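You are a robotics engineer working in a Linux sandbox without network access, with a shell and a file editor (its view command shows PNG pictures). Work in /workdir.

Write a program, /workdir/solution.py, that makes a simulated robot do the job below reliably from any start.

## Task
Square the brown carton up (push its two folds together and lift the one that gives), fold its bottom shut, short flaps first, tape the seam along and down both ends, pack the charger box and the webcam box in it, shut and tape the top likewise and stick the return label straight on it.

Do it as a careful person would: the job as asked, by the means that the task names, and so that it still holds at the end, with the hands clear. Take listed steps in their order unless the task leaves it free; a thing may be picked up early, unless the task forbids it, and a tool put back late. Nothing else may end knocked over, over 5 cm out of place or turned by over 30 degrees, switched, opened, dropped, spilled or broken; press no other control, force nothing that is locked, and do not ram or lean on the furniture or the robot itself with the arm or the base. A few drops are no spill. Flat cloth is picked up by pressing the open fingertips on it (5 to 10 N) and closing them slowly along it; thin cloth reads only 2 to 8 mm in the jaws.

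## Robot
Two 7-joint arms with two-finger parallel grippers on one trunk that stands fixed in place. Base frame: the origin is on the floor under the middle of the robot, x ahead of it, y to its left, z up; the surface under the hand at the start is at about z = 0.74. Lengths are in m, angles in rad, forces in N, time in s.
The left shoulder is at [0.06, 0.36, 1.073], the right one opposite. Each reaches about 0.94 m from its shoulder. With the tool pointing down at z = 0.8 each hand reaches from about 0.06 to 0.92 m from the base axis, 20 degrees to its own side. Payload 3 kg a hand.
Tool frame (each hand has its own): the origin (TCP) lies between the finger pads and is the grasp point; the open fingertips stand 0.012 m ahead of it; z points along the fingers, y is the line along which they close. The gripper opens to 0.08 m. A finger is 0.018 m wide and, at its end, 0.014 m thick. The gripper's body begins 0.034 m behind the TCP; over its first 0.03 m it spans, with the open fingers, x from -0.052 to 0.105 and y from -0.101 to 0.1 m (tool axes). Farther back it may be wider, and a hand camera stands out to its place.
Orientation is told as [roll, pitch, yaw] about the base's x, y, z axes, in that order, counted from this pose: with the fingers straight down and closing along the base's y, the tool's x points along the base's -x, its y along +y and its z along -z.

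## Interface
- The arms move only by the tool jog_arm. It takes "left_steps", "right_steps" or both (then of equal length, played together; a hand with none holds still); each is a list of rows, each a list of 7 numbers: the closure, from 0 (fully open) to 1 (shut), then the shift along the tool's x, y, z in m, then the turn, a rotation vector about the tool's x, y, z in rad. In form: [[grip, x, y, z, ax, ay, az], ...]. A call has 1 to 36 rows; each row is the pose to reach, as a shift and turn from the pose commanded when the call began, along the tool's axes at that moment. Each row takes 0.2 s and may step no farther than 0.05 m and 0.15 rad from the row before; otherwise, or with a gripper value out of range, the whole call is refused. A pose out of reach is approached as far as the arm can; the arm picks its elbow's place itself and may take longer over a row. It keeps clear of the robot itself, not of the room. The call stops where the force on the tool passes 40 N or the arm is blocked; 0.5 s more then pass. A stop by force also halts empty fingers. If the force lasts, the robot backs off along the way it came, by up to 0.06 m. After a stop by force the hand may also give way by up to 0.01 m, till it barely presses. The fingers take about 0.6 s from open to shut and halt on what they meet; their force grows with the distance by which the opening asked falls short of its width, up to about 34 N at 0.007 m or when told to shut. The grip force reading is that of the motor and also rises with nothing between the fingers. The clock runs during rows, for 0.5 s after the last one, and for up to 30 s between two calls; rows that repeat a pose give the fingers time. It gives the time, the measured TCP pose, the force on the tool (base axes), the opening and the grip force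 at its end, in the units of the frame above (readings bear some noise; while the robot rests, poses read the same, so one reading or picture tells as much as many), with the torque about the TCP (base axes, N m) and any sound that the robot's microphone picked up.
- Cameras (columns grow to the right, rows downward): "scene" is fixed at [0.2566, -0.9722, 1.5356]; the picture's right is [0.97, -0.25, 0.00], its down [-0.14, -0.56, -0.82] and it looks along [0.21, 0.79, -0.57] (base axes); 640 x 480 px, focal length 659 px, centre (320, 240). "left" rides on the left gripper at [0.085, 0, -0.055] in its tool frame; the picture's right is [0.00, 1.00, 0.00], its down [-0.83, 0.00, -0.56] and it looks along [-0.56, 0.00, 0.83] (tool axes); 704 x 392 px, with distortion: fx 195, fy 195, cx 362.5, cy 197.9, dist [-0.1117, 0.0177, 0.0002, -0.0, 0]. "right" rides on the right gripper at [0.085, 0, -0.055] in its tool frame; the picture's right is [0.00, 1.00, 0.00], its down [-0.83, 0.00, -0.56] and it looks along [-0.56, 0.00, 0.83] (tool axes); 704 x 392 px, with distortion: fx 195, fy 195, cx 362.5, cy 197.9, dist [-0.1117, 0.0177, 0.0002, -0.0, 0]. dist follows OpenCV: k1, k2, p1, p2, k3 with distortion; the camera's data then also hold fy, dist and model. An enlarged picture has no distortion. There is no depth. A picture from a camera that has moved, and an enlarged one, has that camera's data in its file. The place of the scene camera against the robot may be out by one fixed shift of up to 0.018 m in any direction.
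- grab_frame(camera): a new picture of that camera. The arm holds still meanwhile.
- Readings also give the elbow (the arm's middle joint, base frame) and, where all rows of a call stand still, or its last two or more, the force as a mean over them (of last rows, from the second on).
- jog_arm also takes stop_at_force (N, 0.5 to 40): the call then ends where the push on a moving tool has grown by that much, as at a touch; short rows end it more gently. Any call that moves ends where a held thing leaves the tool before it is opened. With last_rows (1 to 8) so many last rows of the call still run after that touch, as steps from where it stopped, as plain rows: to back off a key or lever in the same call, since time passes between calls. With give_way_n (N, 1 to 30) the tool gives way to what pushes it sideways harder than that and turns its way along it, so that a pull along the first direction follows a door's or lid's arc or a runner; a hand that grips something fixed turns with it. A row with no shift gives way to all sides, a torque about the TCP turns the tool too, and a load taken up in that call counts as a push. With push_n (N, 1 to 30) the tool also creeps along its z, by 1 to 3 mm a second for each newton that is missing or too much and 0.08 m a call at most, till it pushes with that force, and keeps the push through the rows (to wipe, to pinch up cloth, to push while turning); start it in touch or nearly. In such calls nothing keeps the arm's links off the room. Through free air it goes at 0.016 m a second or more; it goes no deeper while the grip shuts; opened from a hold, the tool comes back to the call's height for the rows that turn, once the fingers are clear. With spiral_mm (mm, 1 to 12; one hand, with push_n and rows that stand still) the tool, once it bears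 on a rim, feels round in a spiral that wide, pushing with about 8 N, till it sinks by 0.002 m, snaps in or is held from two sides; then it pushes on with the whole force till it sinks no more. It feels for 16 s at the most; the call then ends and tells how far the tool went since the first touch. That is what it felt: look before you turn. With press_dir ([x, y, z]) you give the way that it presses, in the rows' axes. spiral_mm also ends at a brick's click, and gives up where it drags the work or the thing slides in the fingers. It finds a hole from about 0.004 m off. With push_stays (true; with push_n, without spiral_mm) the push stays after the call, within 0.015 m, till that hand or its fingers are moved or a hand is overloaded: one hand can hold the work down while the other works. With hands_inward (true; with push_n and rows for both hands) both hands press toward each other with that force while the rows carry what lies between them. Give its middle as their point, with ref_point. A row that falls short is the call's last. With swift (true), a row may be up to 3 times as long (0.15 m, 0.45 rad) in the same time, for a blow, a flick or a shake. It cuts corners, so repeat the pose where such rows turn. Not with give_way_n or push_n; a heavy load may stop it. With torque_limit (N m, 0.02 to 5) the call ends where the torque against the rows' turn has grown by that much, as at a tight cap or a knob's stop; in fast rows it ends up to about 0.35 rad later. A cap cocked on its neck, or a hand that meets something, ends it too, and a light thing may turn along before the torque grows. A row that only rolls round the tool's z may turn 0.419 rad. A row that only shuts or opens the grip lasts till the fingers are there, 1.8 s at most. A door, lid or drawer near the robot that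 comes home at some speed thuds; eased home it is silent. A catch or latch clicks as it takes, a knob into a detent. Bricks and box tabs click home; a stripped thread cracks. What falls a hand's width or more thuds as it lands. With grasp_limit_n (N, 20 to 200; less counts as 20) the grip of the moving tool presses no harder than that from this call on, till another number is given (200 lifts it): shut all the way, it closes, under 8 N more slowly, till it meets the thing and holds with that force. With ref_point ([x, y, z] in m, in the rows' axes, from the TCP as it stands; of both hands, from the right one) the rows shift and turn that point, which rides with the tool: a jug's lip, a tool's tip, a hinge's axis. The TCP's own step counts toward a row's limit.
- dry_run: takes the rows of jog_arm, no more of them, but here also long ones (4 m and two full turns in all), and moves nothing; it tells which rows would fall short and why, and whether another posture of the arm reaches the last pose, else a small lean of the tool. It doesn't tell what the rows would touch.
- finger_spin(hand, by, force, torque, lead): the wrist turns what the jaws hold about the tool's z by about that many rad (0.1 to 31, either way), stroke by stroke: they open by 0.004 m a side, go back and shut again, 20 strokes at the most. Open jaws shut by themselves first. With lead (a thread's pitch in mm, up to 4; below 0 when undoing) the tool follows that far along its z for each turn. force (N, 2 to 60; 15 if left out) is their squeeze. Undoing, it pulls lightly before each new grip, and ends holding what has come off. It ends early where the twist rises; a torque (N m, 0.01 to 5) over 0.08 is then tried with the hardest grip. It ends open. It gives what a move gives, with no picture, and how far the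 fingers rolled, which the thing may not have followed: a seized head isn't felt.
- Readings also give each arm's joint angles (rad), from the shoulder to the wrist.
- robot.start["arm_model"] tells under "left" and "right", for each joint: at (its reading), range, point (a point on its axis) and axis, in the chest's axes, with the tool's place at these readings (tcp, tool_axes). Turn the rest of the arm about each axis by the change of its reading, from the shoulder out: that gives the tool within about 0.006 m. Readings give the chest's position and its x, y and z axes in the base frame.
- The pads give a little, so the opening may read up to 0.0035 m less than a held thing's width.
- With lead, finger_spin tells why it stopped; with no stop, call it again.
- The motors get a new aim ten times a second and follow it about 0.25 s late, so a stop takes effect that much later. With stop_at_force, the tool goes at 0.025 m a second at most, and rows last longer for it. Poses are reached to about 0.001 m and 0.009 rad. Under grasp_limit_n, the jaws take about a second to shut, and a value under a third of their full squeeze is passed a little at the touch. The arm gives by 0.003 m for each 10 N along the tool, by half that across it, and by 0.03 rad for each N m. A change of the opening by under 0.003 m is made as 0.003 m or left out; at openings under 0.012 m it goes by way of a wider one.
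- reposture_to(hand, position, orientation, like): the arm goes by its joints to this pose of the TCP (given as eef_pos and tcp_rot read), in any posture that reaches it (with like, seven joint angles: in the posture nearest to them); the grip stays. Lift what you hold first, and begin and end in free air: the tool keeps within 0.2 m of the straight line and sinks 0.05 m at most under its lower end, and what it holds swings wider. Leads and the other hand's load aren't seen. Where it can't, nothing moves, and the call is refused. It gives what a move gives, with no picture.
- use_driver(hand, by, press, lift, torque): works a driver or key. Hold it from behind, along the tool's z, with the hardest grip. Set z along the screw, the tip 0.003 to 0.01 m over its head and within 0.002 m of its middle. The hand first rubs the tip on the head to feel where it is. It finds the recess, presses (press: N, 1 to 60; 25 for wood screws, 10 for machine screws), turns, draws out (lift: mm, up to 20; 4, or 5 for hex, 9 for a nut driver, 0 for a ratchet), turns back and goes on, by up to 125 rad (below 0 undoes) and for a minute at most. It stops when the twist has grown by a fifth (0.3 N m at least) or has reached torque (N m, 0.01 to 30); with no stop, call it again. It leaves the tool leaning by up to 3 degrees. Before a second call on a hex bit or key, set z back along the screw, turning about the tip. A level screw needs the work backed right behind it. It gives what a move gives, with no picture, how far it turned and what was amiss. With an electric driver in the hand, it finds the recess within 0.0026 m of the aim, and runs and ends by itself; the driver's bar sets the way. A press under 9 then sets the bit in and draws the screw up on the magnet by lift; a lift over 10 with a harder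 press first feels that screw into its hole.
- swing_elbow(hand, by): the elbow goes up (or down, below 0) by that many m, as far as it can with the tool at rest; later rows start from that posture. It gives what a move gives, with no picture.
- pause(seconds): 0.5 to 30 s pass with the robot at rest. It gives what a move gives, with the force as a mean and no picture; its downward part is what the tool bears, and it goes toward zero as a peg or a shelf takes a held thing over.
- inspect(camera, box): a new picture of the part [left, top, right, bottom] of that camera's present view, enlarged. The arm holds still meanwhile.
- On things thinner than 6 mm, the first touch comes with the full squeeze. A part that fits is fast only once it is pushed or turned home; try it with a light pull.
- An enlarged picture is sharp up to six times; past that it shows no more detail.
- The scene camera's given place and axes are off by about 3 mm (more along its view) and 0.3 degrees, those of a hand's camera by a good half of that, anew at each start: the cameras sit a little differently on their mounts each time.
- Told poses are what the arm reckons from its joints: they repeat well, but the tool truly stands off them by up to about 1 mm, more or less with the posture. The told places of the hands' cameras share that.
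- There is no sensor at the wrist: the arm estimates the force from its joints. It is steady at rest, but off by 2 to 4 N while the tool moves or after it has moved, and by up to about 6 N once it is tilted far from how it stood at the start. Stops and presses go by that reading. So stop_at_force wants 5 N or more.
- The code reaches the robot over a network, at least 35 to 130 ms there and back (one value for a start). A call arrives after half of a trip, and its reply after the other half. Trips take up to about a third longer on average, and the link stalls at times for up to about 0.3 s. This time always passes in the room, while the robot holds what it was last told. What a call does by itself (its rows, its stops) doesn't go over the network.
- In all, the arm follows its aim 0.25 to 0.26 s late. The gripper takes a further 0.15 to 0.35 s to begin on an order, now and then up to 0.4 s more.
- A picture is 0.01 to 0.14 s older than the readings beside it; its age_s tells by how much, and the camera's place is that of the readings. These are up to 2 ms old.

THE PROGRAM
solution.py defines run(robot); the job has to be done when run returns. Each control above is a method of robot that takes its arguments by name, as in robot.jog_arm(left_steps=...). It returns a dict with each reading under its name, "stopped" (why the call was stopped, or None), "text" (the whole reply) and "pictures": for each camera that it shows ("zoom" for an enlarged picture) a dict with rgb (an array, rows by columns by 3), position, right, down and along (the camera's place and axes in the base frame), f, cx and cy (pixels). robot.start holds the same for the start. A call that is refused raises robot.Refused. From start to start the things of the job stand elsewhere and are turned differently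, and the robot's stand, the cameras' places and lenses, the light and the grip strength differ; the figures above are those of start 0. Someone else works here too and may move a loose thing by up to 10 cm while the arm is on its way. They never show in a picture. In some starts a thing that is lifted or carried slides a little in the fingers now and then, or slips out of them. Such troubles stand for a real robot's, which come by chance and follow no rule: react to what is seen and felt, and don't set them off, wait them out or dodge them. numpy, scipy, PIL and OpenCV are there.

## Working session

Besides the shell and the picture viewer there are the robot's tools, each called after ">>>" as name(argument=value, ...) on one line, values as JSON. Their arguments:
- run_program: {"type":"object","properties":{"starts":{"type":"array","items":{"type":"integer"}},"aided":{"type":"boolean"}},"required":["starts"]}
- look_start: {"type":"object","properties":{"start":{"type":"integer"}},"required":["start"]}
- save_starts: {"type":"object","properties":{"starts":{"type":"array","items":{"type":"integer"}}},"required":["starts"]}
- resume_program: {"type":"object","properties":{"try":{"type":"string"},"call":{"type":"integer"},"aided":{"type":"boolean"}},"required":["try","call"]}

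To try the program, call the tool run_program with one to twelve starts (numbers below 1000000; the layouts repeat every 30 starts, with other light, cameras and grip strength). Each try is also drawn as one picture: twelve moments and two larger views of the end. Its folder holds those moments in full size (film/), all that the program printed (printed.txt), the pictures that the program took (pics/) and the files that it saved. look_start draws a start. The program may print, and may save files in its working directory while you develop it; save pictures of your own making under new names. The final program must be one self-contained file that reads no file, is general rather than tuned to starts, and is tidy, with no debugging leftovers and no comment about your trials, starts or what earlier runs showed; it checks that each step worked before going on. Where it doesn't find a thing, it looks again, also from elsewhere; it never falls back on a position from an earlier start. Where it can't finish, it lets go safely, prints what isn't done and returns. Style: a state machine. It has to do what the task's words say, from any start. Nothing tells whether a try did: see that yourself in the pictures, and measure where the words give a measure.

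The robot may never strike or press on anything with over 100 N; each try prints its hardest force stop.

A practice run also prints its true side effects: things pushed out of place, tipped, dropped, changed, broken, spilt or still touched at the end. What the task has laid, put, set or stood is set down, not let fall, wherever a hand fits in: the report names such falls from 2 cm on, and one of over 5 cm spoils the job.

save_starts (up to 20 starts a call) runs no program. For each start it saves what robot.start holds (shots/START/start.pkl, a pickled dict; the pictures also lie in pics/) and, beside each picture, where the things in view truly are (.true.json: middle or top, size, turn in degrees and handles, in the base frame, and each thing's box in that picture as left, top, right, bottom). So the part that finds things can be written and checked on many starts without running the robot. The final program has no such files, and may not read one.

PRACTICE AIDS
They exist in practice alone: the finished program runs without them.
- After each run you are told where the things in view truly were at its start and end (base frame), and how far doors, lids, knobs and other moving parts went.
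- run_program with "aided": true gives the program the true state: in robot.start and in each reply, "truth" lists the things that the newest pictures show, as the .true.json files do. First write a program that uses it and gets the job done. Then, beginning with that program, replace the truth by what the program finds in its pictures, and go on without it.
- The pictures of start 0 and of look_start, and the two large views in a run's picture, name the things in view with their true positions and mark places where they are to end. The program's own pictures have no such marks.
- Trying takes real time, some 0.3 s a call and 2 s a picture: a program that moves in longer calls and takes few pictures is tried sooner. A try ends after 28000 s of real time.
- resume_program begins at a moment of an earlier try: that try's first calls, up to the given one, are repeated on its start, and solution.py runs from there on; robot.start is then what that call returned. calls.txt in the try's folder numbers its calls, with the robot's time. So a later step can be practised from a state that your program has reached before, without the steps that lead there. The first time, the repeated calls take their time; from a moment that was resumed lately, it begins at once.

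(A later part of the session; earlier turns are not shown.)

>>> run_program(starts=[720009,810001,810002,810004,810005,810017,810019,810027,810023,810013,810010,810015])

```text
start 720009: the program ran to its end; ended at 1224 s after 683 calls; force stops 0; side effects: none; picture: runs/090_start720009/film.png
truly, at the start (base frame, m): brown carton middle [0.444, -0.065, 0.742], turned -96.0 degrees; charger box middle [0.355, 0.162, 0.758], turned -101.0 degrees; brown carton inside top [0.4, -0.06, 0.818], turned -96.0 degrees; webcam box middle [0.478, 0.191, 0.76], turned 60.0 degrees; return label middle [0.6, 0.185, 0.815], turned -90.0 degrees; brown carton back top flap middle [0.517, -0.223, 0.751], turned to 0.0 degrees (shut 90.0, open 0.0); brown carton back wall middle [0.428, -0.214, 0.751], turned to 178.0 degrees (shut 90.0, open 0.0); carton leaflet middle [0.709, -0.13, 0.882], turned -90.0 degrees; brown carton front top flap middle [0.532, -0.074, 0.742], turned to 0.0 degrees (shut 90.0, open 0.0); brown carton left top flap middle [0.532, -0.039, 0.748], turned to 0.0 degrees (shut 90.0, open 0.0); brown carton left wall middle [0.448, -0.03, 0.748], turned to 2.0 degrees (shut 90.0, open 0.0); brown carton back bottom flap middle [0.34, -0.205, 0.751], turned to 0.0 degrees (shut 90.0, open 0.0); label feeder middle [0.626, 0.185, 0.777], turned -90.0 degrees; brown carton front bottom flap middle [0.356, -0.056, 0.742], turned to 0.0 degrees (shut 90.0, open 0.0); brown carton left bottom flap middle [0.363, -0.021, 0.748], turned to 0.0 degrees (shut 90.0, open 0.0); red tape gun middle [0.454, -0.426, 0.769], turned 2.0 degrees
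truly, at the end (base frame, m): brown carton middle [0.475, -0.221, 0.792], turned -100.0 degrees; return label middle [0.427, -0.217, 0.845], turned 170.0 degrees; brown carton right top flap middle [0.384, -0.283, 0.837], turned to 93.6 degrees (shut 90.0, open 0.0); brown carton right wall middle [0.379, -0.32, 0.792], turned to 87.6 degrees (shut 90.0, open 0.0); red tape gun middle [0.449, -0.426, 0.769], turned 4.0 degrees; brown carton front top flap middle [0.437, -0.214, 0.843], turned to 90.3 degrees (shut 90.0, open 0.0); brown carton back top flap middle [0.36, -0.206, 0.843], turned to 90.1 degrees (shut 90.0, open 0.0)
truly, parts that move: brown carton back top flap turns from 90 (shut) to 0 (open) degrees: 0 at the start, -87 to 90.3 on the way, 90.1 at the end; brown carton back wall turns from 90 (shut) to 0 (open) degrees: 178 at the start, 46 to 178 on the way, 92.4 at the end; brown carton front top flap turns from 90 (shut) to 0 (open) degrees: 0 at the start, -88.5 to 90.3 on the way, 90.3 at the end; brown carton left top flap turns from 90 (shut) to 0 (open) degrees: 0 at the start, -0.2 to 143.6 on the way, 90 at the end; brown carton left wall turns from 90 (shut) to 0 (open) degrees: 2 at the start, 2 to 134 on the way, 87.6 at the end; brown carton back bottom flap turns from 90 (shut) to 0 (open) degrees: 0 at the start, -1.5 to 90.5 on the way, 90 at the end; brown carton front bottom flap turns from 90 (shut) to 0 (open) degrees: 0 at the start, -1.5 to 90.3 on the way, 90 at the end; brown carton left bottom flap turns from 90 (shut) to 0 (open) degrees: 0 at the start, -0.1 to 146.6 on the way, 89.7 at the end
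479 STOP stopped in row 8 (right hand): the held thing left the tool; the comma
take_gun: a move was stopped: stopped in row 8 (right hand): the held thing left the tool; the commanded pose is now the measured one
@ 479 489 take_gun tape gun moved [ 31. -60.] 0.76
Done.
end 683 check_label 1210s

start 810001: the program ran to its end; ended at 1103 s after 605 calls; force stops 0; side effects: none; picture: runs/090_start810001/film.png
truly, at the start (base frame, m): brown carton middle [0.513, -0.145, 0.742], turned -92.0 degrees; charger box middle [0.387, 0.052, 0.758], turned -104.0 degrees; brown carton inside top [0.468, -0.144, 0.818], turned -92.0 degrees; webcam box middle [0.574, 0.069, 0.76], turned 10.0 degrees; return label middle [0.7, 0.083, 0.815], turned -101.0 degrees; carton leaflet middle [0.746, -0.245, 0.882], turned -90.0 degrees; brown carton back top flap middle [0.595, -0.299, 0.751], turned to 0.0 degrees (shut 90.0, open 0.0); brown carton back wall middle [0.507, -0.295, 0.751], turned to 178.0 degrees (shut 90.0, open 0.0); brown carton right wall middle [0.505, -0.331, 0.744], turned to 2.0 degrees (shut 90.0, open 0.0); red tape gun middle [0.488, -0.498, 0.769], turned 15.0 degrees; brown carton back bottom flap middle [0.418, -0.291, 0.751], turned to 0.0 degrees (shut 90.0, open 0.0); brown carton right bottom flap middle [0.42, -0.327, 0.744], turned to -0.0 degrees (shut 90.0, open 0.0); brown carton front top flap middle [0.602, -0.149, 0.742], turned to 0.0 degrees (shut 90.0, open 0.0); label feeder middle [0.726, 0.078, 0.777], turned -101.0 degrees; brown carton left top flap middle [0.599, -0.114, 0.748], turned to 0.0 degrees (shut 90.0, open 0.0); brown carton left wall middle [0.514, -0.11, 0.748], turned to 2.0 degrees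 (shut 90.0, open 0.0)
truly, at the end (base frame, m): brown carton middle [0.462, -0.217, 0.792], turned -101.0 degrees; return label middle [0.416, -0.209, 0.847], turned 167.0 degrees; brown carton right top flap middle [0.37, -0.277, 0.838], turned to 91.6 degrees (shut 90.0, open 0.0); brown carton right wall middle [0.364, -0.315, 0.792], turned to 87.5 degrees (shut 90.0, open 0.0); red tape gun middle [0.487, -0.497, 0.769], turned 17.0 degrees; brown carton front top flap middle [0.425, -0.21, 0.844], turned to 87.9 degrees (shut 90.0, open 0.0); brown carton back top flap middle [0.348, -0.201, 0.843], turned to 89.6 degrees (shut 90.0, open 0.0)
truly, parts that move: brown carton back top flap turns from 90 (shut) to 0 (open) degrees: 0 at the start, -88.4 to 90.3 on the way, 89.6 at the end; brown carton back wall turns from 90 (shut) to 0 (open) degrees: 178 at the start, 45 to 178 on the way, 92.5 at the end; brown carton right wall turns from 90 (shut) to 0 (open) degrees: 2 at the start, 2 to 135 on the way, 87.5 at the end; brown carton back bottom flap turns from 90 (shut) to 0 (open) degrees: 0 at the start, -1.8 to 90.4 on the way, 90 at the end; brown carton right bottom flap turns from 90 (shut) to 0 (open) degrees: -0 at the start, -0 to 157.1 on the way, 92 at the end; brown carton front top flap turns from 90 (shut) to 0 (open) degrees: 0 at the start, -88.2 to 90.3 on the way, 87.9 at the end; brown carton left top flap turns from 90 (shut) to 0 (open) degrees: 0 at the start, 0 to 147.3 on the way, 89.7 at the end; brown carton left wall turns from 90 (shut) to 0 (open) degrees: 2 at the start, 2 to 135 on the way, 87.5 at the end
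Done.
end 605 check_label 1051s

start 810002: the program ran to its end; ended at 1161 s after 625 calls; force stops 0; side effects: none; picture: runs/090_start810002/film.png
truly, at the start (base frame, m): brown carton middle [0.42, -0.155, 0.742], turned -90.0 degrees; charger box middle [0.318, 0.068, 0.758], turned 16.0 degrees; brown carton inside top [0.375, -0.155, 0.818], turned -90.0 degrees; webcam box middle [0.474, 0.054, 0.76], turned 136.0 degrees; return label middle [0.6, 0.085, 0.815], turned -90.0 degrees; label feeder middle [0.626, 0.085, 0.777], turned -90.0 degrees; carton leaflet middle [0.709, -0.23, 0.882], turned -90.0 degrees; brown carton back top flap middle [0.509, -0.305, 0.751], turned to 0.0 degrees (shut 90.0, open 0.0); brown carton right top flap middle [0.505, -0.34, 0.744], turned to -0.0 degrees (shut 90.0, open 0.0); red tape gun middle [0.454, -0.526, 0.769], turned 2.0 degrees; brown carton back wall middle [0.42, -0.305, 0.751], turned to 178.0 degrees (shut 90.0, open 0.0); brown carton right wall middle [0.42, -0.34, 0.744], turned to 2.0 degrees (shut 90.0, open 0.0); brown carton left top flap middle [0.505, -0.12, 0.748], turned to 0.0 degrees (shut 90.0, open 0.0); brown carton front top flap middle [0.509, -0.155, 0.742], turned to 0.0 degrees (shut 90.0, open 0.0); brown carton left wall middle [0.42, -0.12, 0.748], turned to 2.0 degrees (shut 90.0, open 0.0); brown carton right bottom flap middle [0.335, -0.34, 0.744], turned to -0.0 degrees (shut 90.0, open 0.0)
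truly, at the end (base frame, m): brown carton middle [0.469, -0.257, 0.792], turned -108.0 degrees; return label middle [0.421, -0.245, 0.845], turned 162.0 degrees; brown carton right top flap middle [0.371, -0.306, 0.837], turned to 93.7 degrees (shut 90.0, open 0.0); brown carton front top flap middle [0.432, -0.245, 0.843], turned to 90.3 degrees (shut 90.0, open 0.0); brown carton right wall middle [0.361, -0.343, 0.792], turned to 87.7 degrees (shut 90.0, open 0.0); brown carton back top flap middle [0.357, -0.227, 0.843], turned to 90.2 degrees (shut 90.0, open 0.0); red tape gun middle [0.454, -0.525, 0.769], turned 4.0 degrees; brown carton left top flap middle [0.418, -0.166, 0.839], turned to 90.0 degrees (shut 90.0, open 0.0)
truly, parts that move: brown carton back top flap turns from 90 (shut) to 0 (open) degrees: 0 at the start, -87.4 to 90.3 on the way, 90.2 at the end; brown carton right top flap turns from 90 (shut) to 0 (open) degrees: -0 at the start, -0.2 to 154.4 on the way, 93.7 at the end; brown carton back wall turns from 90 (shut) to 0 (open) degrees: 178 at the start, 45.5 to 178 on the way, 92.3 at the end; brown carton right wall turns from 90 (shut) to 0 (open) degrees: 2 at the start, 2 to 134.5 on the way, 87.7 at the end; brown carton left top flap turns from 90 (shut) to 0 (open) degrees: 0 at the start, -0.1 to 143.5 on the way, 90 at the end; brown carton front top flap turns from 90 (shut) to 0 (open) degrees: 0 at the start, -87.9 to 90.3 on the way, 90.3 at the end; brown carton left wall turns from 90 (shut) to 0 (open) degrees: 2 at the start, 2 to 134.5 on the way, 87.7 at the end; brown carton right bottom flap turns from 90 (shut) to 0 (open) degrees: -0 at the start, -0.1 to 160.4 on the way, 94.2 at the end
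Done.
end 625 check_label 1170s

start 810004: the program ran to its end; ended at 1195 s after 667 calls; force stops 0; side effects: none; picture: runs/090_start810004/film.png
truly, at the start (base frame, m): brown carton middle [0.464, -0.104, 0.742], turned -95.0 degrees; charger box middle [0.355, 0.106, 0.758], turned 99.0 degrees; brown carton inside top [0.42, -0.101, 0.818], turned -95.0 degrees; webcam box middle [0.509, 0.125, 0.76], turned -123.0 degrees; return label middle [0.625, 0.132, 0.815], turned -86.0 degrees; brown carton back top flap middle [0.541, -0.261, 0.751], turned to 0.0 degrees (shut 90.0, open 0.0); carton leaflet middle [0.71, -0.182, 0.882], turned -91.0 degrees; brown carton back wall middle [0.452, -0.254, 0.751], turned to 178.0 degrees (shut 90.0, open 0.0); label feeder middle [0.651, 0.134, 0.777], turned -86.0 degrees; brown carton front top flap middle [0.553, -0.112, 0.742], turned to 0.0 degrees (shut 90.0, open 0.0); brown carton back bottom flap middle [0.364, -0.247, 0.751], turned to 0.0 degrees (shut 90.0, open 0.0); red tape gun middle [0.451, -0.439, 0.769], turned 7.0 degrees; brown carton left top flap middle [0.552, -0.076, 0.748], turned to 0.0 degrees (shut 90.0, open 0.0); brown carton left wall middle [0.467, -0.069, 0.748], turned to 2.0 degrees (shut 90.0, open 0.0); brown carton front bottom flap middle [0.376, -0.097, 0.742], turned to 0.0 degrees (shut 90.0, open 0.0); brown carton left bottom flap middle [0.383, -0.063, 0.748], turned to 0.0 degrees (shut 90.0, open 0.0)
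truly, at the end (base frame, m): brown carton middle [0.462, -0.243, 0.792], turned -107.0 degrees; return label middle [0.414, -0.233, 0.845], turned 163.0 degrees; brown carton right top flap middle [0.365, -0.293, 0.837], turned to 93.1 degrees (shut 90.0, open 0.0); brown carton right wall middle [0.355, -0.33, 0.792], turned to 87.5 degrees (shut 90.0, open 0.0); brown carton front top flap middle [0.426, -0.232, 0.843], turned to 89.7 degrees (shut 90.0, open 0.0); red tape gun middle [0.448, -0.44, 0.769], turned 9.0 degrees; brown carton back top flap middle [0.35, -0.215, 0.843], turned to 89.9 degrees (shut 90.0, open 0.0)
truly, parts that move: brown carton back top flap turns from 90 (shut) to 0 (open) degrees: 0 at the start, -88 to 90.3 on the way, 89.9 at the end; brown carton back wall turns from 90 (shut) to 0 (open) degrees: 178 at the start, 45.6 to 178 on the way, 92.5 at the end; brown carton front top flap turns from 90 (shut) to 0 (open) degrees: 0 at the start, -87.6 to 90.3 on the way, 89.7 at the end; brown carton back bottom flap turns from 90 (shut) to 0 (open) degrees: 0 at the start, -2 to 90.5 on the way, 90 at the end; brown carton left top flap turns from 90 (shut) to 0 (open) degrees: 0 at the start, -0.4 to 146.5 on the way, 89.7 at the end; brown carton left wall turns from 90 (shut) to 0 (open) degrees: 2 at the start, 2 to 134.4 on the way, 87.5 at the end; brown carton front bottom flap turns from 90 (shut) to 0 (open) degrees: 0 at the start, 0 to 90.4 on the way, 90 at the end; brown carton left bottom flap turns from 90 (shut) to 0 (open) degrees: 0 at the start, -0.3 to 147.5 on the way, 89.7 at the end
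Done.
end 667 check_label 1125s

start 810005: the program ran to its end; ended at 1159 s after 634 calls; force stops 0; side effects: none; picture: runs/090_start810005/film.png
truly, at the start (base frame, m): charger box middle [0.34, 0.059, 0.758], turned 79.0 degrees; brown carton inside top [0.327, -0.159, 0.818], turned -75.0 degrees; webcam box middle [0.477, 0.07, 0.76], turned -173.0 degrees; return label middle [0.615, 0.084, 0.815], turned -108.0 degrees; carton leaflet middle [0.705, -0.298, 0.882], turned -88.0 degrees; label feeder middle [0.639, 0.076, 0.777], turned -108.0 degrees; red tape gun middle [0.447, -0.479, 0.769], turned 0.0 degrees; brown carton back top flap middle [0.495, -0.268, 0.751], turned to 0.0 degrees (shut 90.0, open 0.0); brown carton right wall middle [0.418, -0.326, 0.744], turned to 2.0 degrees (shut 90.0, open 0.0); brown carton back wall middle [0.409, -0.292, 0.751], turned to 178.0 degrees (shut 90.0, open 0.0); brown carton right bottom flap middle [0.336, -0.348, 0.744], turned to -0.0 degrees (shut 90.0, open 0.0); brown carton back bottom flap middle [0.323, -0.315, 0.751], turned to 0.0 degrees (shut 90.0, open 0.0); brown carton front top flap middle [0.456, -0.124, 0.742], turned to 0.0 degrees (shut 90.0, open 0.0); brown carton left top flap middle [0.443, -0.091, 0.748], turned to 0.0 degrees (shut 90.0, open 0.0)
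truly, at the end (base frame, m): brown carton middle [0.443, -0.181, 0.792], turned -99.0 degrees; return label middle [0.396, -0.184, 0.845], turned 171.0 degrees; brown carton right top flap middle [0.354, -0.245, 0.838], turned to 92.0 degrees (shut 90.0, open 0.0); red tape gun middle [0.445, -0.478, 0.769], turned 2.0 degrees; brown carton right wall middle [0.35, -0.283, 0.792], turned to 87.6 degrees (shut 90.0, open 0.0); brown carton front top flap middle [0.405, -0.176, 0.843], turned to 89.8 degrees (shut 90.0, open 0.0)
truly, parts that move: brown carton back top flap turns from 90 (shut) to 0 (open) degrees: 0 at the start, -88 to 90.3 on the way, 89.7 at the end; brown carton right wall turns from 90 (shut) to 0 (open) degrees: 2 at the start, 2 to 134.5 on the way, 87.6 at the end; brown carton back wall turns from 90 (shut) to 0 (open) degrees: 178 at the start, 45.5 to 178 on the way, 92.4 at the end; brown carton right bottom flap turns from 90 (shut) to 0 (open) degrees: -0 at the start, -0.4 to 160.6 on the way, 94.4 at the end; brown carton back bottom flap turns from 90 (shut) to 0 (open) degrees: 0 at the start, -1.5 to 90.5 on the way, 90 at the end; brown carton front top flap turns from 90 (shut) to 0 (open) degrees: 0 at the start, -87.9 to 90.3 on the way, 89.8 at the end; brown carton left top flap turns from 90 (shut) to 0 (open) degrees: 0 at the start, -0.6 to 147.5 on the way, 89.7 at the end; brown carton left wall turns from 90 (shut) to 0 (open) degrees: 2 at the start, 2 to 134.5 on the way, 87.6 at the end
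Done.
end 634 check_label 1173s

start 810017: the program ran to its end; ended at 1210 s after 685 calls; force stops 0; side effects: none; picture: runs/090_start810017/film.png
truly, at the start (base frame, m): brown carton middle [0.385, -0.066, 0.742], turned -89.0 degrees; charger box middle [0.392, 0.166, 0.758], turned -79.0 degrees; brown carton inside top [0.341, -0.067, 0.818], turned -89.0 degrees; webcam box middle [0.482, 0.139, 0.76], turned 79.0 degrees; return label middle [0.624, 0.162, 0.815], turned -78.0 degrees; carton leaflet middle [0.71, -0.134, 0.882], turned -91.0 degrees; label feeder middle [0.649, 0.168, 0.777], turned -78.0 degrees; brown carton back top flap middle [0.477, -0.214, 0.751], turned to 0.0 degrees (shut 90.0, open 0.0); brown carton front top flap middle [0.474, -0.064, 0.742], turned to 0.0 degrees (shut 90.0, open 0.0); brown carton left top flap middle [0.47, -0.029, 0.748], turned to 0.0 degrees (shut 90.0, open 0.0); brown carton back wall middle [0.388, -0.216, 0.751], turned to 178.0 degrees (shut 90.0, open 0.0); brown carton left wall middle [0.385, -0.031, 0.748], turned to 2.0 degrees (shut 90.0, open 0.0); red tape gun middle [0.43, -0.41, 0.769], turned 4.0 degrees; brown carton back bottom flap middle [0.3, -0.217, 0.751], turned to 0.0 degrees (shut 90.0, open 0.0); brown carton front bottom flap middle [0.297, -0.068, 0.742], turned to 0.0 degrees (shut 90.0, open 0.0); brown carton left bottom flap middle [0.3, -0.032, 0.748], turned to 0.0 degrees (shut 90.0, open 0.0)
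truly, at the end (base frame, m): brown carton middle [0.446, -0.077, 0.792], turned -100.0 degrees; return label middle [0.399, -0.071, 0.846], turned 169.0 degrees; red tape gun middle [0.431, -0.409, 0.769], turned 5.0 degrees
truly, parts that move: brown carton back top flap turns from 90 (shut) to 0 (open) degrees: 0 at the start, -88.5 to 90.4 on the way, 89.7 at the end; brown carton front top flap turns from 90 (shut) to 0 (open) degrees: 0 at the start, -87.7 to 90.3 on the way, 88.4 at the end; brown carton left top flap turns from 90 (shut) to 0 (open) degrees: 0 at the start, -0.7 to 145.4 on the way, 89.7 at the end; brown carton back wall turns from 90 (shut) to 0 (open) degrees: 178 at the start, 45.5 to 178 on the way, 92.5 at the end; brown carton left wall turns from 90 (shut) to 0 (open) degrees: 2 at the start, 2 to 134.5 on the way, 87.5 at the end; brown carton back bottom flap turns from 90 (shut) to 0 (open) degrees: 0 at the start, -2.2 to 90.5 on the way, 90 at the end; brown carton front bottom flap turns from 90 (shut) to 0 (open) degrees: 0 at the start, -1.4 to 90.4 on the way, 90 at the end; brown carton left bottom flap turns from 90 (shut) to 0 (open) degrees: 0 at the start, -0.1 to 145 on the way, 89.7 at the end
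360 STOP stopped in row 4 (left hand): the held thing left the tool; the comman
take_box: a move was stopped: stopped in row 4 (left hand): the held thing left the tool; the commanded pose is now the measured one
@ 360 check_box: the charger box is not in the carton
@ 370 382 STOP stopped in row 3 (left hand): the held thing left the tool; the comman
take_box: a move was stopped: stopped in row 3 (left hand): the held thing left the tool; the commanded pose is now the measured one
@ 382 check_box: the charger box is not in the carton
@ 390 Done.
end 685 check_label 1162s

start 810019: the program ran to its end; ended at 1213 s after 661 calls; force stops 0; side effects: none; picture: runs/090_start810019/film.png
truly, at the start (base frame, m): brown carton middle [0.425, 0.009, 0.742], turned -100.0 degrees; charger box middle [0.313, 0.21, 0.758], turned -83.0 degrees; brown carton inside top [0.381, 0.016, 0.818], turned -100.0 degrees; webcam box middle [0.439, 0.198, 0.76], turned 129.0 degrees; return label middle [0.591, 0.209, 0.815], turned -83.0 degrees; brown carton front top flap middle [0.512, -0.007, 0.742], turned to 0.0 degrees (shut 90.0, open 0.0); brown carton left top flap middle [0.515, 0.028, 0.748], turned to 0.0 degrees (shut 90.0, open 0.0); carton leaflet middle [0.697, -0.084, 0.882], turned -89.0 degrees; brown carton left wall middle [0.431, 0.043, 0.748], turned to 2.0 degrees (shut 90.0, open 0.0); brown carton back top flap middle [0.486, -0.155, 0.751], turned to 0.0 degrees (shut 90.0, open 0.0); brown carton back wall middle [0.399, -0.139, 0.751], turned to 178.0 degrees (shut 90.0, open 0.0); brown carton right top flap middle [0.476, -0.188, 0.744], turned to -0.0 degrees (shut 90.0, open 0.0); brown carton right wall middle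 [0.393, -0.174, 0.744], turned to 2.0 degrees (shut 90.0, open 0.0); brown carton left bottom flap middle [0.347, 0.058, 0.748], turned to 0.0 degrees (shut 90.0, open 0.0); brown carton front bottom flap middle [0.337, 0.024, 0.742], turned to 0.0 degrees (shut 90.0, open 0.0); brown carton back bottom flap middle [0.311, -0.124, 0.751], turned to 0.0 degrees (shut 90.0, open 0.0)
truly, at the end (base frame, m): brown carton middle [0.442, -0.066, 0.792], turned -100.0 degrees; return label middle [0.394, -0.061, 0.845], turned 170.0 degrees; red tape gun middle [0.44, -0.37, 0.769], turned 8.0 degrees
truly, parts that move: brown carton front top flap turns from 90 (shut) to 0 (open) degrees: 0 at the start, -87 to 90.4 on the way, 90.3 at the end; brown carton left top flap turns from 90 (shut) to 0 (open) degrees: 0 at the start, -0.2 to 147.7 on the way, 90 at the end; brown carton left wall turns from 90 (shut) to 0 (open) degrees: 2 at the start, 2 to 134.8 on the way, 87.5 at the end; brown carton back top flap turns from 90 (shut) to 0 (open) degrees: 0 at the start, -88.1 to 90.3 on the way, 90.2 at the end; brown carton back wall turns from 90 (shut) to 0 (open) degrees: 178 at the start, 45.2 to 178 on the way, 92.5 at the end; brown carton right top flap turns from 90 (shut) to 0 (open) degrees: -0 at the start, -0.4 to 151.6 on the way, 91.9 at the end; brown carton right wall turns from 90 (shut) to 0 (open) degrees: 2 at the start, 2 to 134.8 on the way, 87.5 at the end; brown carton left bottom flap turns from 90 (shut) to 0 (open) degrees: 0 at the start, 0 to 145 on the way, 89.7 at the end
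Done.
end 661 check_label 1272s

start 810027: the program ran to its end; ended at 1204 s after 703 calls; force stops 0; side effects: none; picture: runs/090_start810027/film.png
truly, at the start (base frame, m): brown carton middle [0.449, -0.045, 0.742], turned -66.0 degrees; charger box middle [0.34, 0.186, 0.758], turned 86.0 degrees; brown carton inside top [0.408, -0.063, 0.818], turned -66.0 degrees; webcam box middle [0.436, 0.153, 0.76], turned -80.0 degrees; return label middle [0.664, 0.172, 0.815], turned -76.0 degrees; carton leaflet middle [0.762, -0.139, 0.882], turned -90.0 degrees; brown carton back top flap middle [0.59, -0.147, 0.751], turned to 0.0 degrees (shut 90.0, open 0.0); brown carton back wall middle [0.509, -0.182, 0.751], turned to 178.0 degrees (shut 90.0, open 0.0); red tape gun middle [0.495, -0.383, 0.769], turned 13.0 degrees; brown carton back bottom flap middle [0.427, -0.218, 0.751], turned to 0.0 degrees (shut 90.0, open 0.0); brown carton front top flap middle [0.531, -0.009, 0.742], turned to 0.0 degrees (shut 90.0, open 0.0); label feeder middle [0.689, 0.178, 0.777], turned -76.0 degrees; brown carton left top flap middle [0.513, 0.021, 0.748], turned to 0.0 degrees (shut 90.0, open 0.0); brown carton left wall middle [0.435, -0.013, 0.748], turned to 2.0 degrees (shut 90.0, open 0.0); brown carton front bottom flap middle [0.368, -0.08, 0.742], turned to 0.0 degrees (shut 90.0, open 0.0); brown carton left bottom flap middle [0.357, -0.047, 0.748], turned to 0.0 degrees (shut 90.0, open 0.0)
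truly, at the end (base frame, m): return label middle [0.445, -0.172, 0.845], turned 170.0 degrees; brown carton right top flap middle [0.403, -0.241, 0.838], turned to 92.2 degrees (shut 90.0, open 0.0); brown carton right wall middle [0.398, -0.279, 0.792], turned to 87.6 degrees (shut 90.0, open 0.0); red tape gun middle [0.498, -0.381, 0.769], turned 14.0 degrees; brown carton front top flap middle [0.455, -0.172, 0.843], turned to 90.3 degrees (shut 90.0, open 0.0); brown carton back top flap middle [0.378, -0.165, 0.843], turned to 90.2 degrees (shut 90.0, open 0.0)
truly, parts that move: brown carton back top flap turns from 90 (shut) to 0 (open) degrees: 0 at the start, -87.7 to 90.4 on the way, 90.2 at the end; brown carton back wall turns from 90 (shut) to 0 (open) degrees: 178 at the start, 45.4 to 178 on the way, 92.4 at the end; brown carton back bottom flap turns from 90 (shut) to 0 (open) degrees: 0 at the start, -2 to 90.5 on the way, 90 at the end; brown carton front top flap turns from 90 (shut) to 0 (open) degrees: 0 at the start, -87.6 to 90.3 on the way, 90.3 at the end; brown carton left top flap turns from 90 (shut) to 0 (open) degrees: 0 at the start, 0 to 147.9 on the way, 90 at the end; brown carton left wall turns from 90 (shut) to 0 (open) degrees: 2 at the start, 2 to 134.6 on the way, 87.6 at the end; brown carton front bottom flap turns from 90 (shut) to 0 (open) degrees: 0 at the start, -1.5 to 90.4 on the way, 90 at the end; brown carton left bottom flap turns from 90 (shut) to 0 (open) degrees: 0 at the start, -0.5 to 146.9 on the way, 89.7 at the end
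53 square cannot follow
69 square cannot follow
354 turn_over cannot follow
362 turn_over cannot follow
Done.
end 703 check_label 1218s

start 810023: the program ran to its end; ended at 305 s after 153 calls; force stops 0; side effects: none; picture: runs/090_start810023/film.png
truly, at the start (base frame, m): brown carton middle [0.633, -0.055, 0.742], turned -135.0 degrees; charger box middle [0.73, 0.165, 0.758], turned -140.0 degrees; brown carton inside top [0.601, -0.023, 0.818], turned -135.0 degrees; webcam box middle [0.804, 0.097, 0.76], turned 131.0 degrees; return label middle [0.849, -0.008, 0.815], turned -140.0 degrees; brown carton back wall middle [0.526, -0.161, 0.751], turned to 178.0 degrees (shut 90.0, open 0.0); brown carton back bottom flap middle [0.464, -0.098, 0.751], turned to 0.0 degrees (shut 90.0, open 0.0); brown carton right bottom flap middle [0.442, -0.125, 0.744], turned to -0.0 degrees (shut 90.0, open 0.0); brown carton back top flap middle [0.589, -0.224, 0.751], turned to 0.0 degrees (shut 90.0, open 0.0); red tape gun middle [0.409, -0.362, 0.769], turned -39.0 degrees; brown carton front bottom flap middle [0.57, 0.008, 0.742], turned to 0.0 degrees (shut 90.0, open 0.0); brown carton front top flap middle [0.695, -0.118, 0.742], turned to 0.0 degrees (shut 90.0, open 0.0); brown carton left wall middle [0.658, -0.03, 0.748], turned to 2.0 degrees (shut 90.0, open 0.0); brown carton left bottom flap middle [0.598, 0.03, 0.748], turned to 0.0 degrees (shut 90.0, open 0.0); brown carton left top flap middle [0.717, -0.091, 0.748], turned to 0.0 degrees (shut 90.0, open 0.0); carton leaflet middle [0.798, -0.345, 0.882], turned -135.0 degrees
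truly, at the end (base frame, m): brown carton middle [0.427, -0.099, 0.866], turned -126.0 degrees; charger box middle [0.73, 0.165, 0.758], turned -140.0 degrees; brown carton inside top [0.489, -0.145, 0.911], turned -126.0 degrees; webcam box middle [0.804, 0.097, 0.76], turned 131.0 degrees; return label middle [0.849, -0.008, 0.815], turned -140.0 degrees; brown carton right bottom flap middle [0.445, -0.208, 0.91], turned to 95.1 degrees (shut 90.0, open 0.0); brown carton right wall middle [0.421, -0.238, 0.866], turned to 87.4 degrees (shut 90.0, open 0.0); brown carton back bottom flap middle [0.523, -0.177, 0.94], turned to 53.1 degrees (shut 90.0, open 0.0); red tape gun middle [0.409, -0.362, 0.769], turned -39.0 degrees; brown carton front bottom flap middle [0.452, -0.117, 0.94], turned to 53.0 degrees (shut 90.0, open 0.0); brown carton back wall middle [0.547, -0.195, 0.866], turned to 92.6 degrees (shut 90.0, open 0.0)
truly, parts that move: brown carton back wall turns from 90 (shut) to 0 (open) degrees: 178 at the start, 45 to 178 on the way, 92.6 at the end; brown carton back bottom flap turns from 90 (shut) to 0 (open) degrees: 0 at the start, -2.5 to 90.4 on the way, 53.1 at the end; brown carton right bottom flap turns from 90 (shut) to 0 (open) degrees: -0 at the start, -0 to 156.4 on the way, 95.1 at the end; brown carton back top flap turns from 90 (shut) to 0 (open) degrees: 0 at the start, 0 to 1.5 on the way, 1.3 at the end; brown carton front bottom flap turns from 90 (shut) to 0 (open) degrees: 0 at the start, -1.5 to 90.3 on the way, 53 at the end; brown carton front top flap turns from 90 (shut) to 0 (open) degrees: 0 at the start, -0.2 to 0.7 on the way, 0.5 at the end; brown carton left wall turns from 90 (shut) to 0 (open) degrees: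 2 at the start, 2 to 135 on the way, 87.4 at the end; brown carton left bottom flap turns from 90 (shut) to 0 (open) degrees: 0 at the start, 0 to 145.5 on the way, 88.8 at the end
take_gun: the arms have no room (right own arm)
@ 139 take_gun: the arms have no room (right own arm)
@ 142 take_gun: the arms have no room (right own arm)
@ 143 take_gun: the arms have no room (right own arm)
@ 144 take_gun: the arms have no room (right own arm)
@ 145 take_gun: the arms have no room (right own arm)
@ 146 Not done: tape the bottom, pack the charger box, pack the webcam box, fold the top, tape the top, put the tape gun back, stick the label
end 153 take_gun 328s

start 810013: the program ran to its end; ended at 1118 s after 616 calls; force stops 0; side effects: none; picture: runs/090_start810013/film.png
truly, at the start (base frame, m): brown carton middle [0.47, -0.155, 0.742], turned -90.0 degrees; charger box middle [0.399, 0.029, 0.758], turned 169.0 degrees; brown carton inside top [0.425, -0.155, 0.818], turned -90.0 degrees; webcam box middle [0.556, 0.016, 0.76], turned -90.0 degrees; return label middle [0.65, 0.085, 0.815], turned -90.0 degrees; label feeder middle [0.676, 0.085, 0.777], turned -90.0 degrees; brown carton back top flap middle [0.559, -0.305, 0.751], turned to 0.0 degrees (shut 90.0, open 0.0); brown carton back wall middle [0.47, -0.305, 0.751], turned to 178.0 degrees (shut 90.0, open 0.0); brown carton right top flap middle [0.555, -0.34, 0.744], turned to -0.0 degrees (shut 90.0, open 0.0); brown carton right wall middle [0.47, -0.34, 0.744], turned to 2.0 degrees (shut 90.0, open 0.0); carton leaflet middle [0.759, -0.23, 0.882], turned -90.0 degrees; brown carton back bottom flap middle [0.381, -0.305, 0.751], turned to 0.0 degrees (shut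 90.0, open 0.0); brown carton front top flap middle [0.559, -0.155, 0.742], turned to 0.0 degrees (shut 90.0, open 0.0); brown carton right bottom flap middle [0.385, -0.34, 0.744], turned to -0.0 degrees (shut 90.0, open 0.0); brown carton left top flap middle [0.555, -0.12, 0.748], turned to 0.0 degrees (shut 90.0, open 0.0); brown carton left wall middle [0.47, -0.12, 0.748], turned to 2.0 degrees (shut 90.0, open 0.0)
truly, at the end (base frame, m): brown carton middle [0.464, -0.217, 0.792], turned -100.0 degrees; return label middle [0.415, -0.215, 0.845], turned 170.0 degrees; brown carton right top flap middle [0.373, -0.279, 0.838], turned to 91.9 degrees (shut 90.0, open 0.0); brown carton right wall middle [0.367, -0.316, 0.792], turned to 87.5 degrees (shut 90.0, open 0.0); brown carton front top flap middle [0.426, -0.21, 0.843], turned to 90.3 degrees (shut 90.0, open 0.0); red tape gun middle [0.503, -0.525, 0.769], turned 4.0 degrees; brown carton back top flap middle [0.349, -0.203, 0.843], turned to 90.2 degrees (shut 90.0, open 0.0)
truly, parts that move: brown carton back top flap turns from 90 (shut) to 0 (open) degrees: 0 at the start, -87.5 to 90.3 on the way, 90.2 at the end; brown carton back wall turns from 90 (shut) to 0 (open) degrees: 178 at the start, 46.4 to 178 on the way, 92.5 at the end; brown carton right top flap turns from 90 (shut) to 0 (open) degrees: -0 at the start, -0.1 to 151.5 on the way, 91.9 at the end; brown carton right wall turns from 90 (shut) to 0 (open) degrees: 2 at the start, 2 to 133.6 on the way, 87.5 at the end; brown carton back bottom flap turns from 90 (shut) to 0 (open) degrees: 0 at the start, -2.2 to 90.5 on the way, 90 at the end; brown carton front top flap turns from 90 (shut) to 0 (open) degrees: 0 at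 the start, -88.2 to 90.3 on the way, 90.3 at the end; brown carton right bottom flap turns from 90 (shut) to 0 (open) degrees: -0 at the start, -0.2 to 158.5 on the way, 93.1 at the end; brown carton left top flap turns from 90 (shut) to 0 (open) degrees: 0 at the start, 0 to 147.8 on the way, 90 at the end
Done.
end 616 check_label 1066s

start 810010: the program ran to its end; ended at 1157 s after 612 calls; force stops 0; side effects: none; picture: runs/090_start810010/film.png
truly, at the start (base frame, m): brown carton middle [0.454, -0.135, 0.742], turned -72.0 degrees; charger box middle [0.441, 0.142, 0.758], turned 81.0 degrees; brown carton inside top [0.411, -0.149, 0.818], turned -72.0 degrees; webcam box middle [0.592, 0.109, 0.76], turned -170.0 degrees; return label middle [0.718, 0.126, 0.815], turned -87.0 degrees; brown carton back wall middle [0.5, -0.278, 0.751], turned to 178.0 degrees (shut 90.0, open 0.0); brown carton back top flap middle [0.585, -0.25, 0.751], turned to 0.0 degrees (shut 90.0, open 0.0); brown carton left wall middle [0.443, -0.102, 0.748], turned to 2.0 degrees (shut 90.0, open 0.0); brown carton back bottom flap middle [0.416, -0.305, 0.751], turned to 0.0 degrees (shut 90.0, open 0.0); brown carton front top flap middle [0.538, -0.108, 0.742], turned to 0.0 degrees (shut 90.0, open 0.0); brown carton left top flap middle [0.524, -0.076, 0.748], turned to 0.0 degrees (shut 90.0, open 0.0); brown carton front bottom flap middle [0.369, -0.163, 0.742], turned to 0.0 degrees (shut 90.0, open 0.0); brown carton right bottom flap middle [0.43, -0.337, 0.744], turned to -0.0 degrees (shut 90.0, open 0.0); label feeder middle [0.744, 0.127, 0.777], turned -87.0 degrees; brown carton left bottom flap middle [0.362, -0.128,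 0.748], turned to 0.0 degrees (shut 90.0, open 0.0); carton leaflet middle [0.788, -0.181, 0.882], turned -90.0 degrees
truly, at the end (base frame, m): brown carton middle [0.52, -0.279, 0.792], turned -109.0 degrees; return label middle [0.476, -0.268, 0.846], turned 161.0 degrees; brown carton right top flap middle [0.421, -0.326, 0.837], turned to 92.9 degrees (shut 90.0, open 0.0); brown carton right wall middle [0.41, -0.363, 0.792], turned to 87.5 degrees (shut 90.0, open 0.0); brown carton front top flap middle [0.484, -0.266, 0.844], turned to 88.4 degrees (shut 90.0, open 0.0); brown carton back top flap middle [0.409, -0.247, 0.844], turned to 89.1 degrees (shut 90.0, open 0.0); brown carton left top flap middle [0.471, -0.188, 0.839], turned to 89.7 degrees (shut 90.0, open 0.0); brown carton back wall middle [0.373, -0.235, 0.792], turned to 92.5 degrees (shut 90.0, open 0.0)
truly, parts that move: brown carton back wall turns from 90 (shut) to 0 (open) degrees: 178 at the start, 46.3 to 178 on the way, 92.5 at the end; brown carton back top flap turns from 90 (shut) to 0 (open) degrees: 0 at the start, -87.5 to 89.8 on the way, 89.1 at the end; brown carton left wall turns from 90 (shut) to 0 (open) degrees: 2 at the start, 2 to 133.7 on the way, 87.5 at the end; brown carton back bottom flap turns from 90 (shut) to 0 (open) degrees: 0 at the start, -2.6 to 90.5 on the way, 90 at the end; brown carton front top flap turns from 90 (shut) to 0 (open) degrees: 0 at the start, -88 to 90.3 on the way, 88.4 at the end; brown carton left top flap turns from 90 (shut) to 0 (open) degrees: 0 at the start, -0.1 to 145.7 on the way, 89.7 at the end; brown carton front bottom flap turns from 90 (shut) to 0 (open) degrees: 0 at the start, -1.4 to 90.4 on the way, 90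 at the end; brown carton right bottom flap turns from 90 (shut) to 0 (open) degrees: -0 at the start, -0 to 159.8 on the way, 93.9 at the end
Done.
end 612 check_label 1182s

start 810015: the program ran to its end; ended at 1217 s after 702 calls; force stops 0; side effects: none; picture: runs/090_start810015/film.png
truly, at the start (base frame, m): brown carton middle [0.443, -0.135, 0.742], turned -89.0 degrees; charger box middle [0.368, 0.136, 0.758], turned 49.0 degrees; brown carton inside top [0.398, -0.136, 0.818], turned -89.0 degrees; webcam box middle [0.488, 0.077, 0.76], turned 91.0 degrees; return label middle [0.562, 0.14, 0.815], turned -90.0 degrees; carton leaflet middle [0.705, -0.155, 0.882], turned -92.0 degrees; brown carton back top flap middle [0.534, -0.283, 0.751], turned to 0.0 degrees (shut 90.0, open 0.0); label feeder middle [0.588, 0.14, 0.777], turned -90.0 degrees; brown carton back wall middle [0.445, -0.285, 0.751], turned to 178.0 degrees (shut 90.0, open 0.0); red tape gun middle [0.452, -0.468, 0.769], turned -6.0 degrees; brown carton front top flap middle [0.532, -0.134, 0.742], turned to 0.0 degrees (shut 90.0, open 0.0); brown carton left top flap middle [0.527, -0.098, 0.748], turned to 0.0 degrees (shut 90.0, open 0.0); brown carton back bottom flap middle [0.356, -0.286, 0.751], turned to 0.0 degrees (shut 90.0, open 0.0); brown carton left wall middle [0.442, -0.1, 0.748], turned to 2.0 degrees (shut 90.0, open 0.0); brown carton front bottom flap middle [0.354, -0.136, 0.742], turned to 0.0 degrees (shut 90.0, open 0.0); brown carton left bottom flap middle [0.357, -0.101, 0.748], turned to 0.0 degrees (shut 90.0, open 0.0)
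truly, at the end (base frame, m): brown carton middle [0.436, -0.201, 0.792], turned -101.0 degrees; return label middle [0.388, -0.194, 0.847], turned 169.0 degrees; brown carton right top flap middle [0.345, -0.262, 0.838], turned to 92.2 degrees (shut 90.0, open 0.0); red tape gun middle [0.453, -0.467, 0.769], turned -4.0 degrees; brown carton right wall middle [0.339, -0.3, 0.792], turned to 87.5 degrees (shut 90.0, open 0.0); brown carton front top flap middle [0.398, -0.194, 0.844], turned to 88.3 degrees (shut 90.0, open 0.0); brown carton back top flap middle [0.321, -0.186, 0.843], turned to 89.7 degrees (shut 90.0, open 0.0)
truly, parts that move: brown carton back top flap turns from 90 (shut) to 0 (open) degrees: 0 at the start, -87.2 to 90.3 on the way, 89.7 at the end; brown carton back wall turns from 90 (shut) to 0 (open) degrees: 178 at the start, 46.5 to 178 on the way, 92.5 at the end; brown carton front top flap turns from 90 (shut) to 0 (open) degrees: 0 at the start, -86.9 to 90.3 on the way, 88.3 at the end; brown carton left top flap turns from 90 (shut) to 0 (open) degrees: 0 at the start, -0.2 to 145.4 on the way, 89.7 at the end; brown carton back bottom flap turns from 90 (shut) to 0 (open) degrees: 0 at the start, -1.5 to 90.5 on the way, 90 at the end; brown carton left wall turns from 90 (shut) to 0 (open) degrees: 2 at the start, 2 to 133.5 on the way, 87.5 at the end; brown carton front bottom flap turns from 90 (shut) to 0 (open) degrees: 0 at the start, 0 to 90.3 on the way, 90 at the end; brown carton left bottom flap turns from 90 (shut) to 0 (open) degrees: 0 at the start, -0.1 to 145.2 on the way, 89.7 at the end
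405 take_box webcam box moved [88.  5.] 0.92
take_box: the arms have no room (left ('label', 1))
@ 405 check_box: the webcam box is not in the carton
@ 416 637 take_label cannot follow
Done.
end 700 check_label 1200s
```

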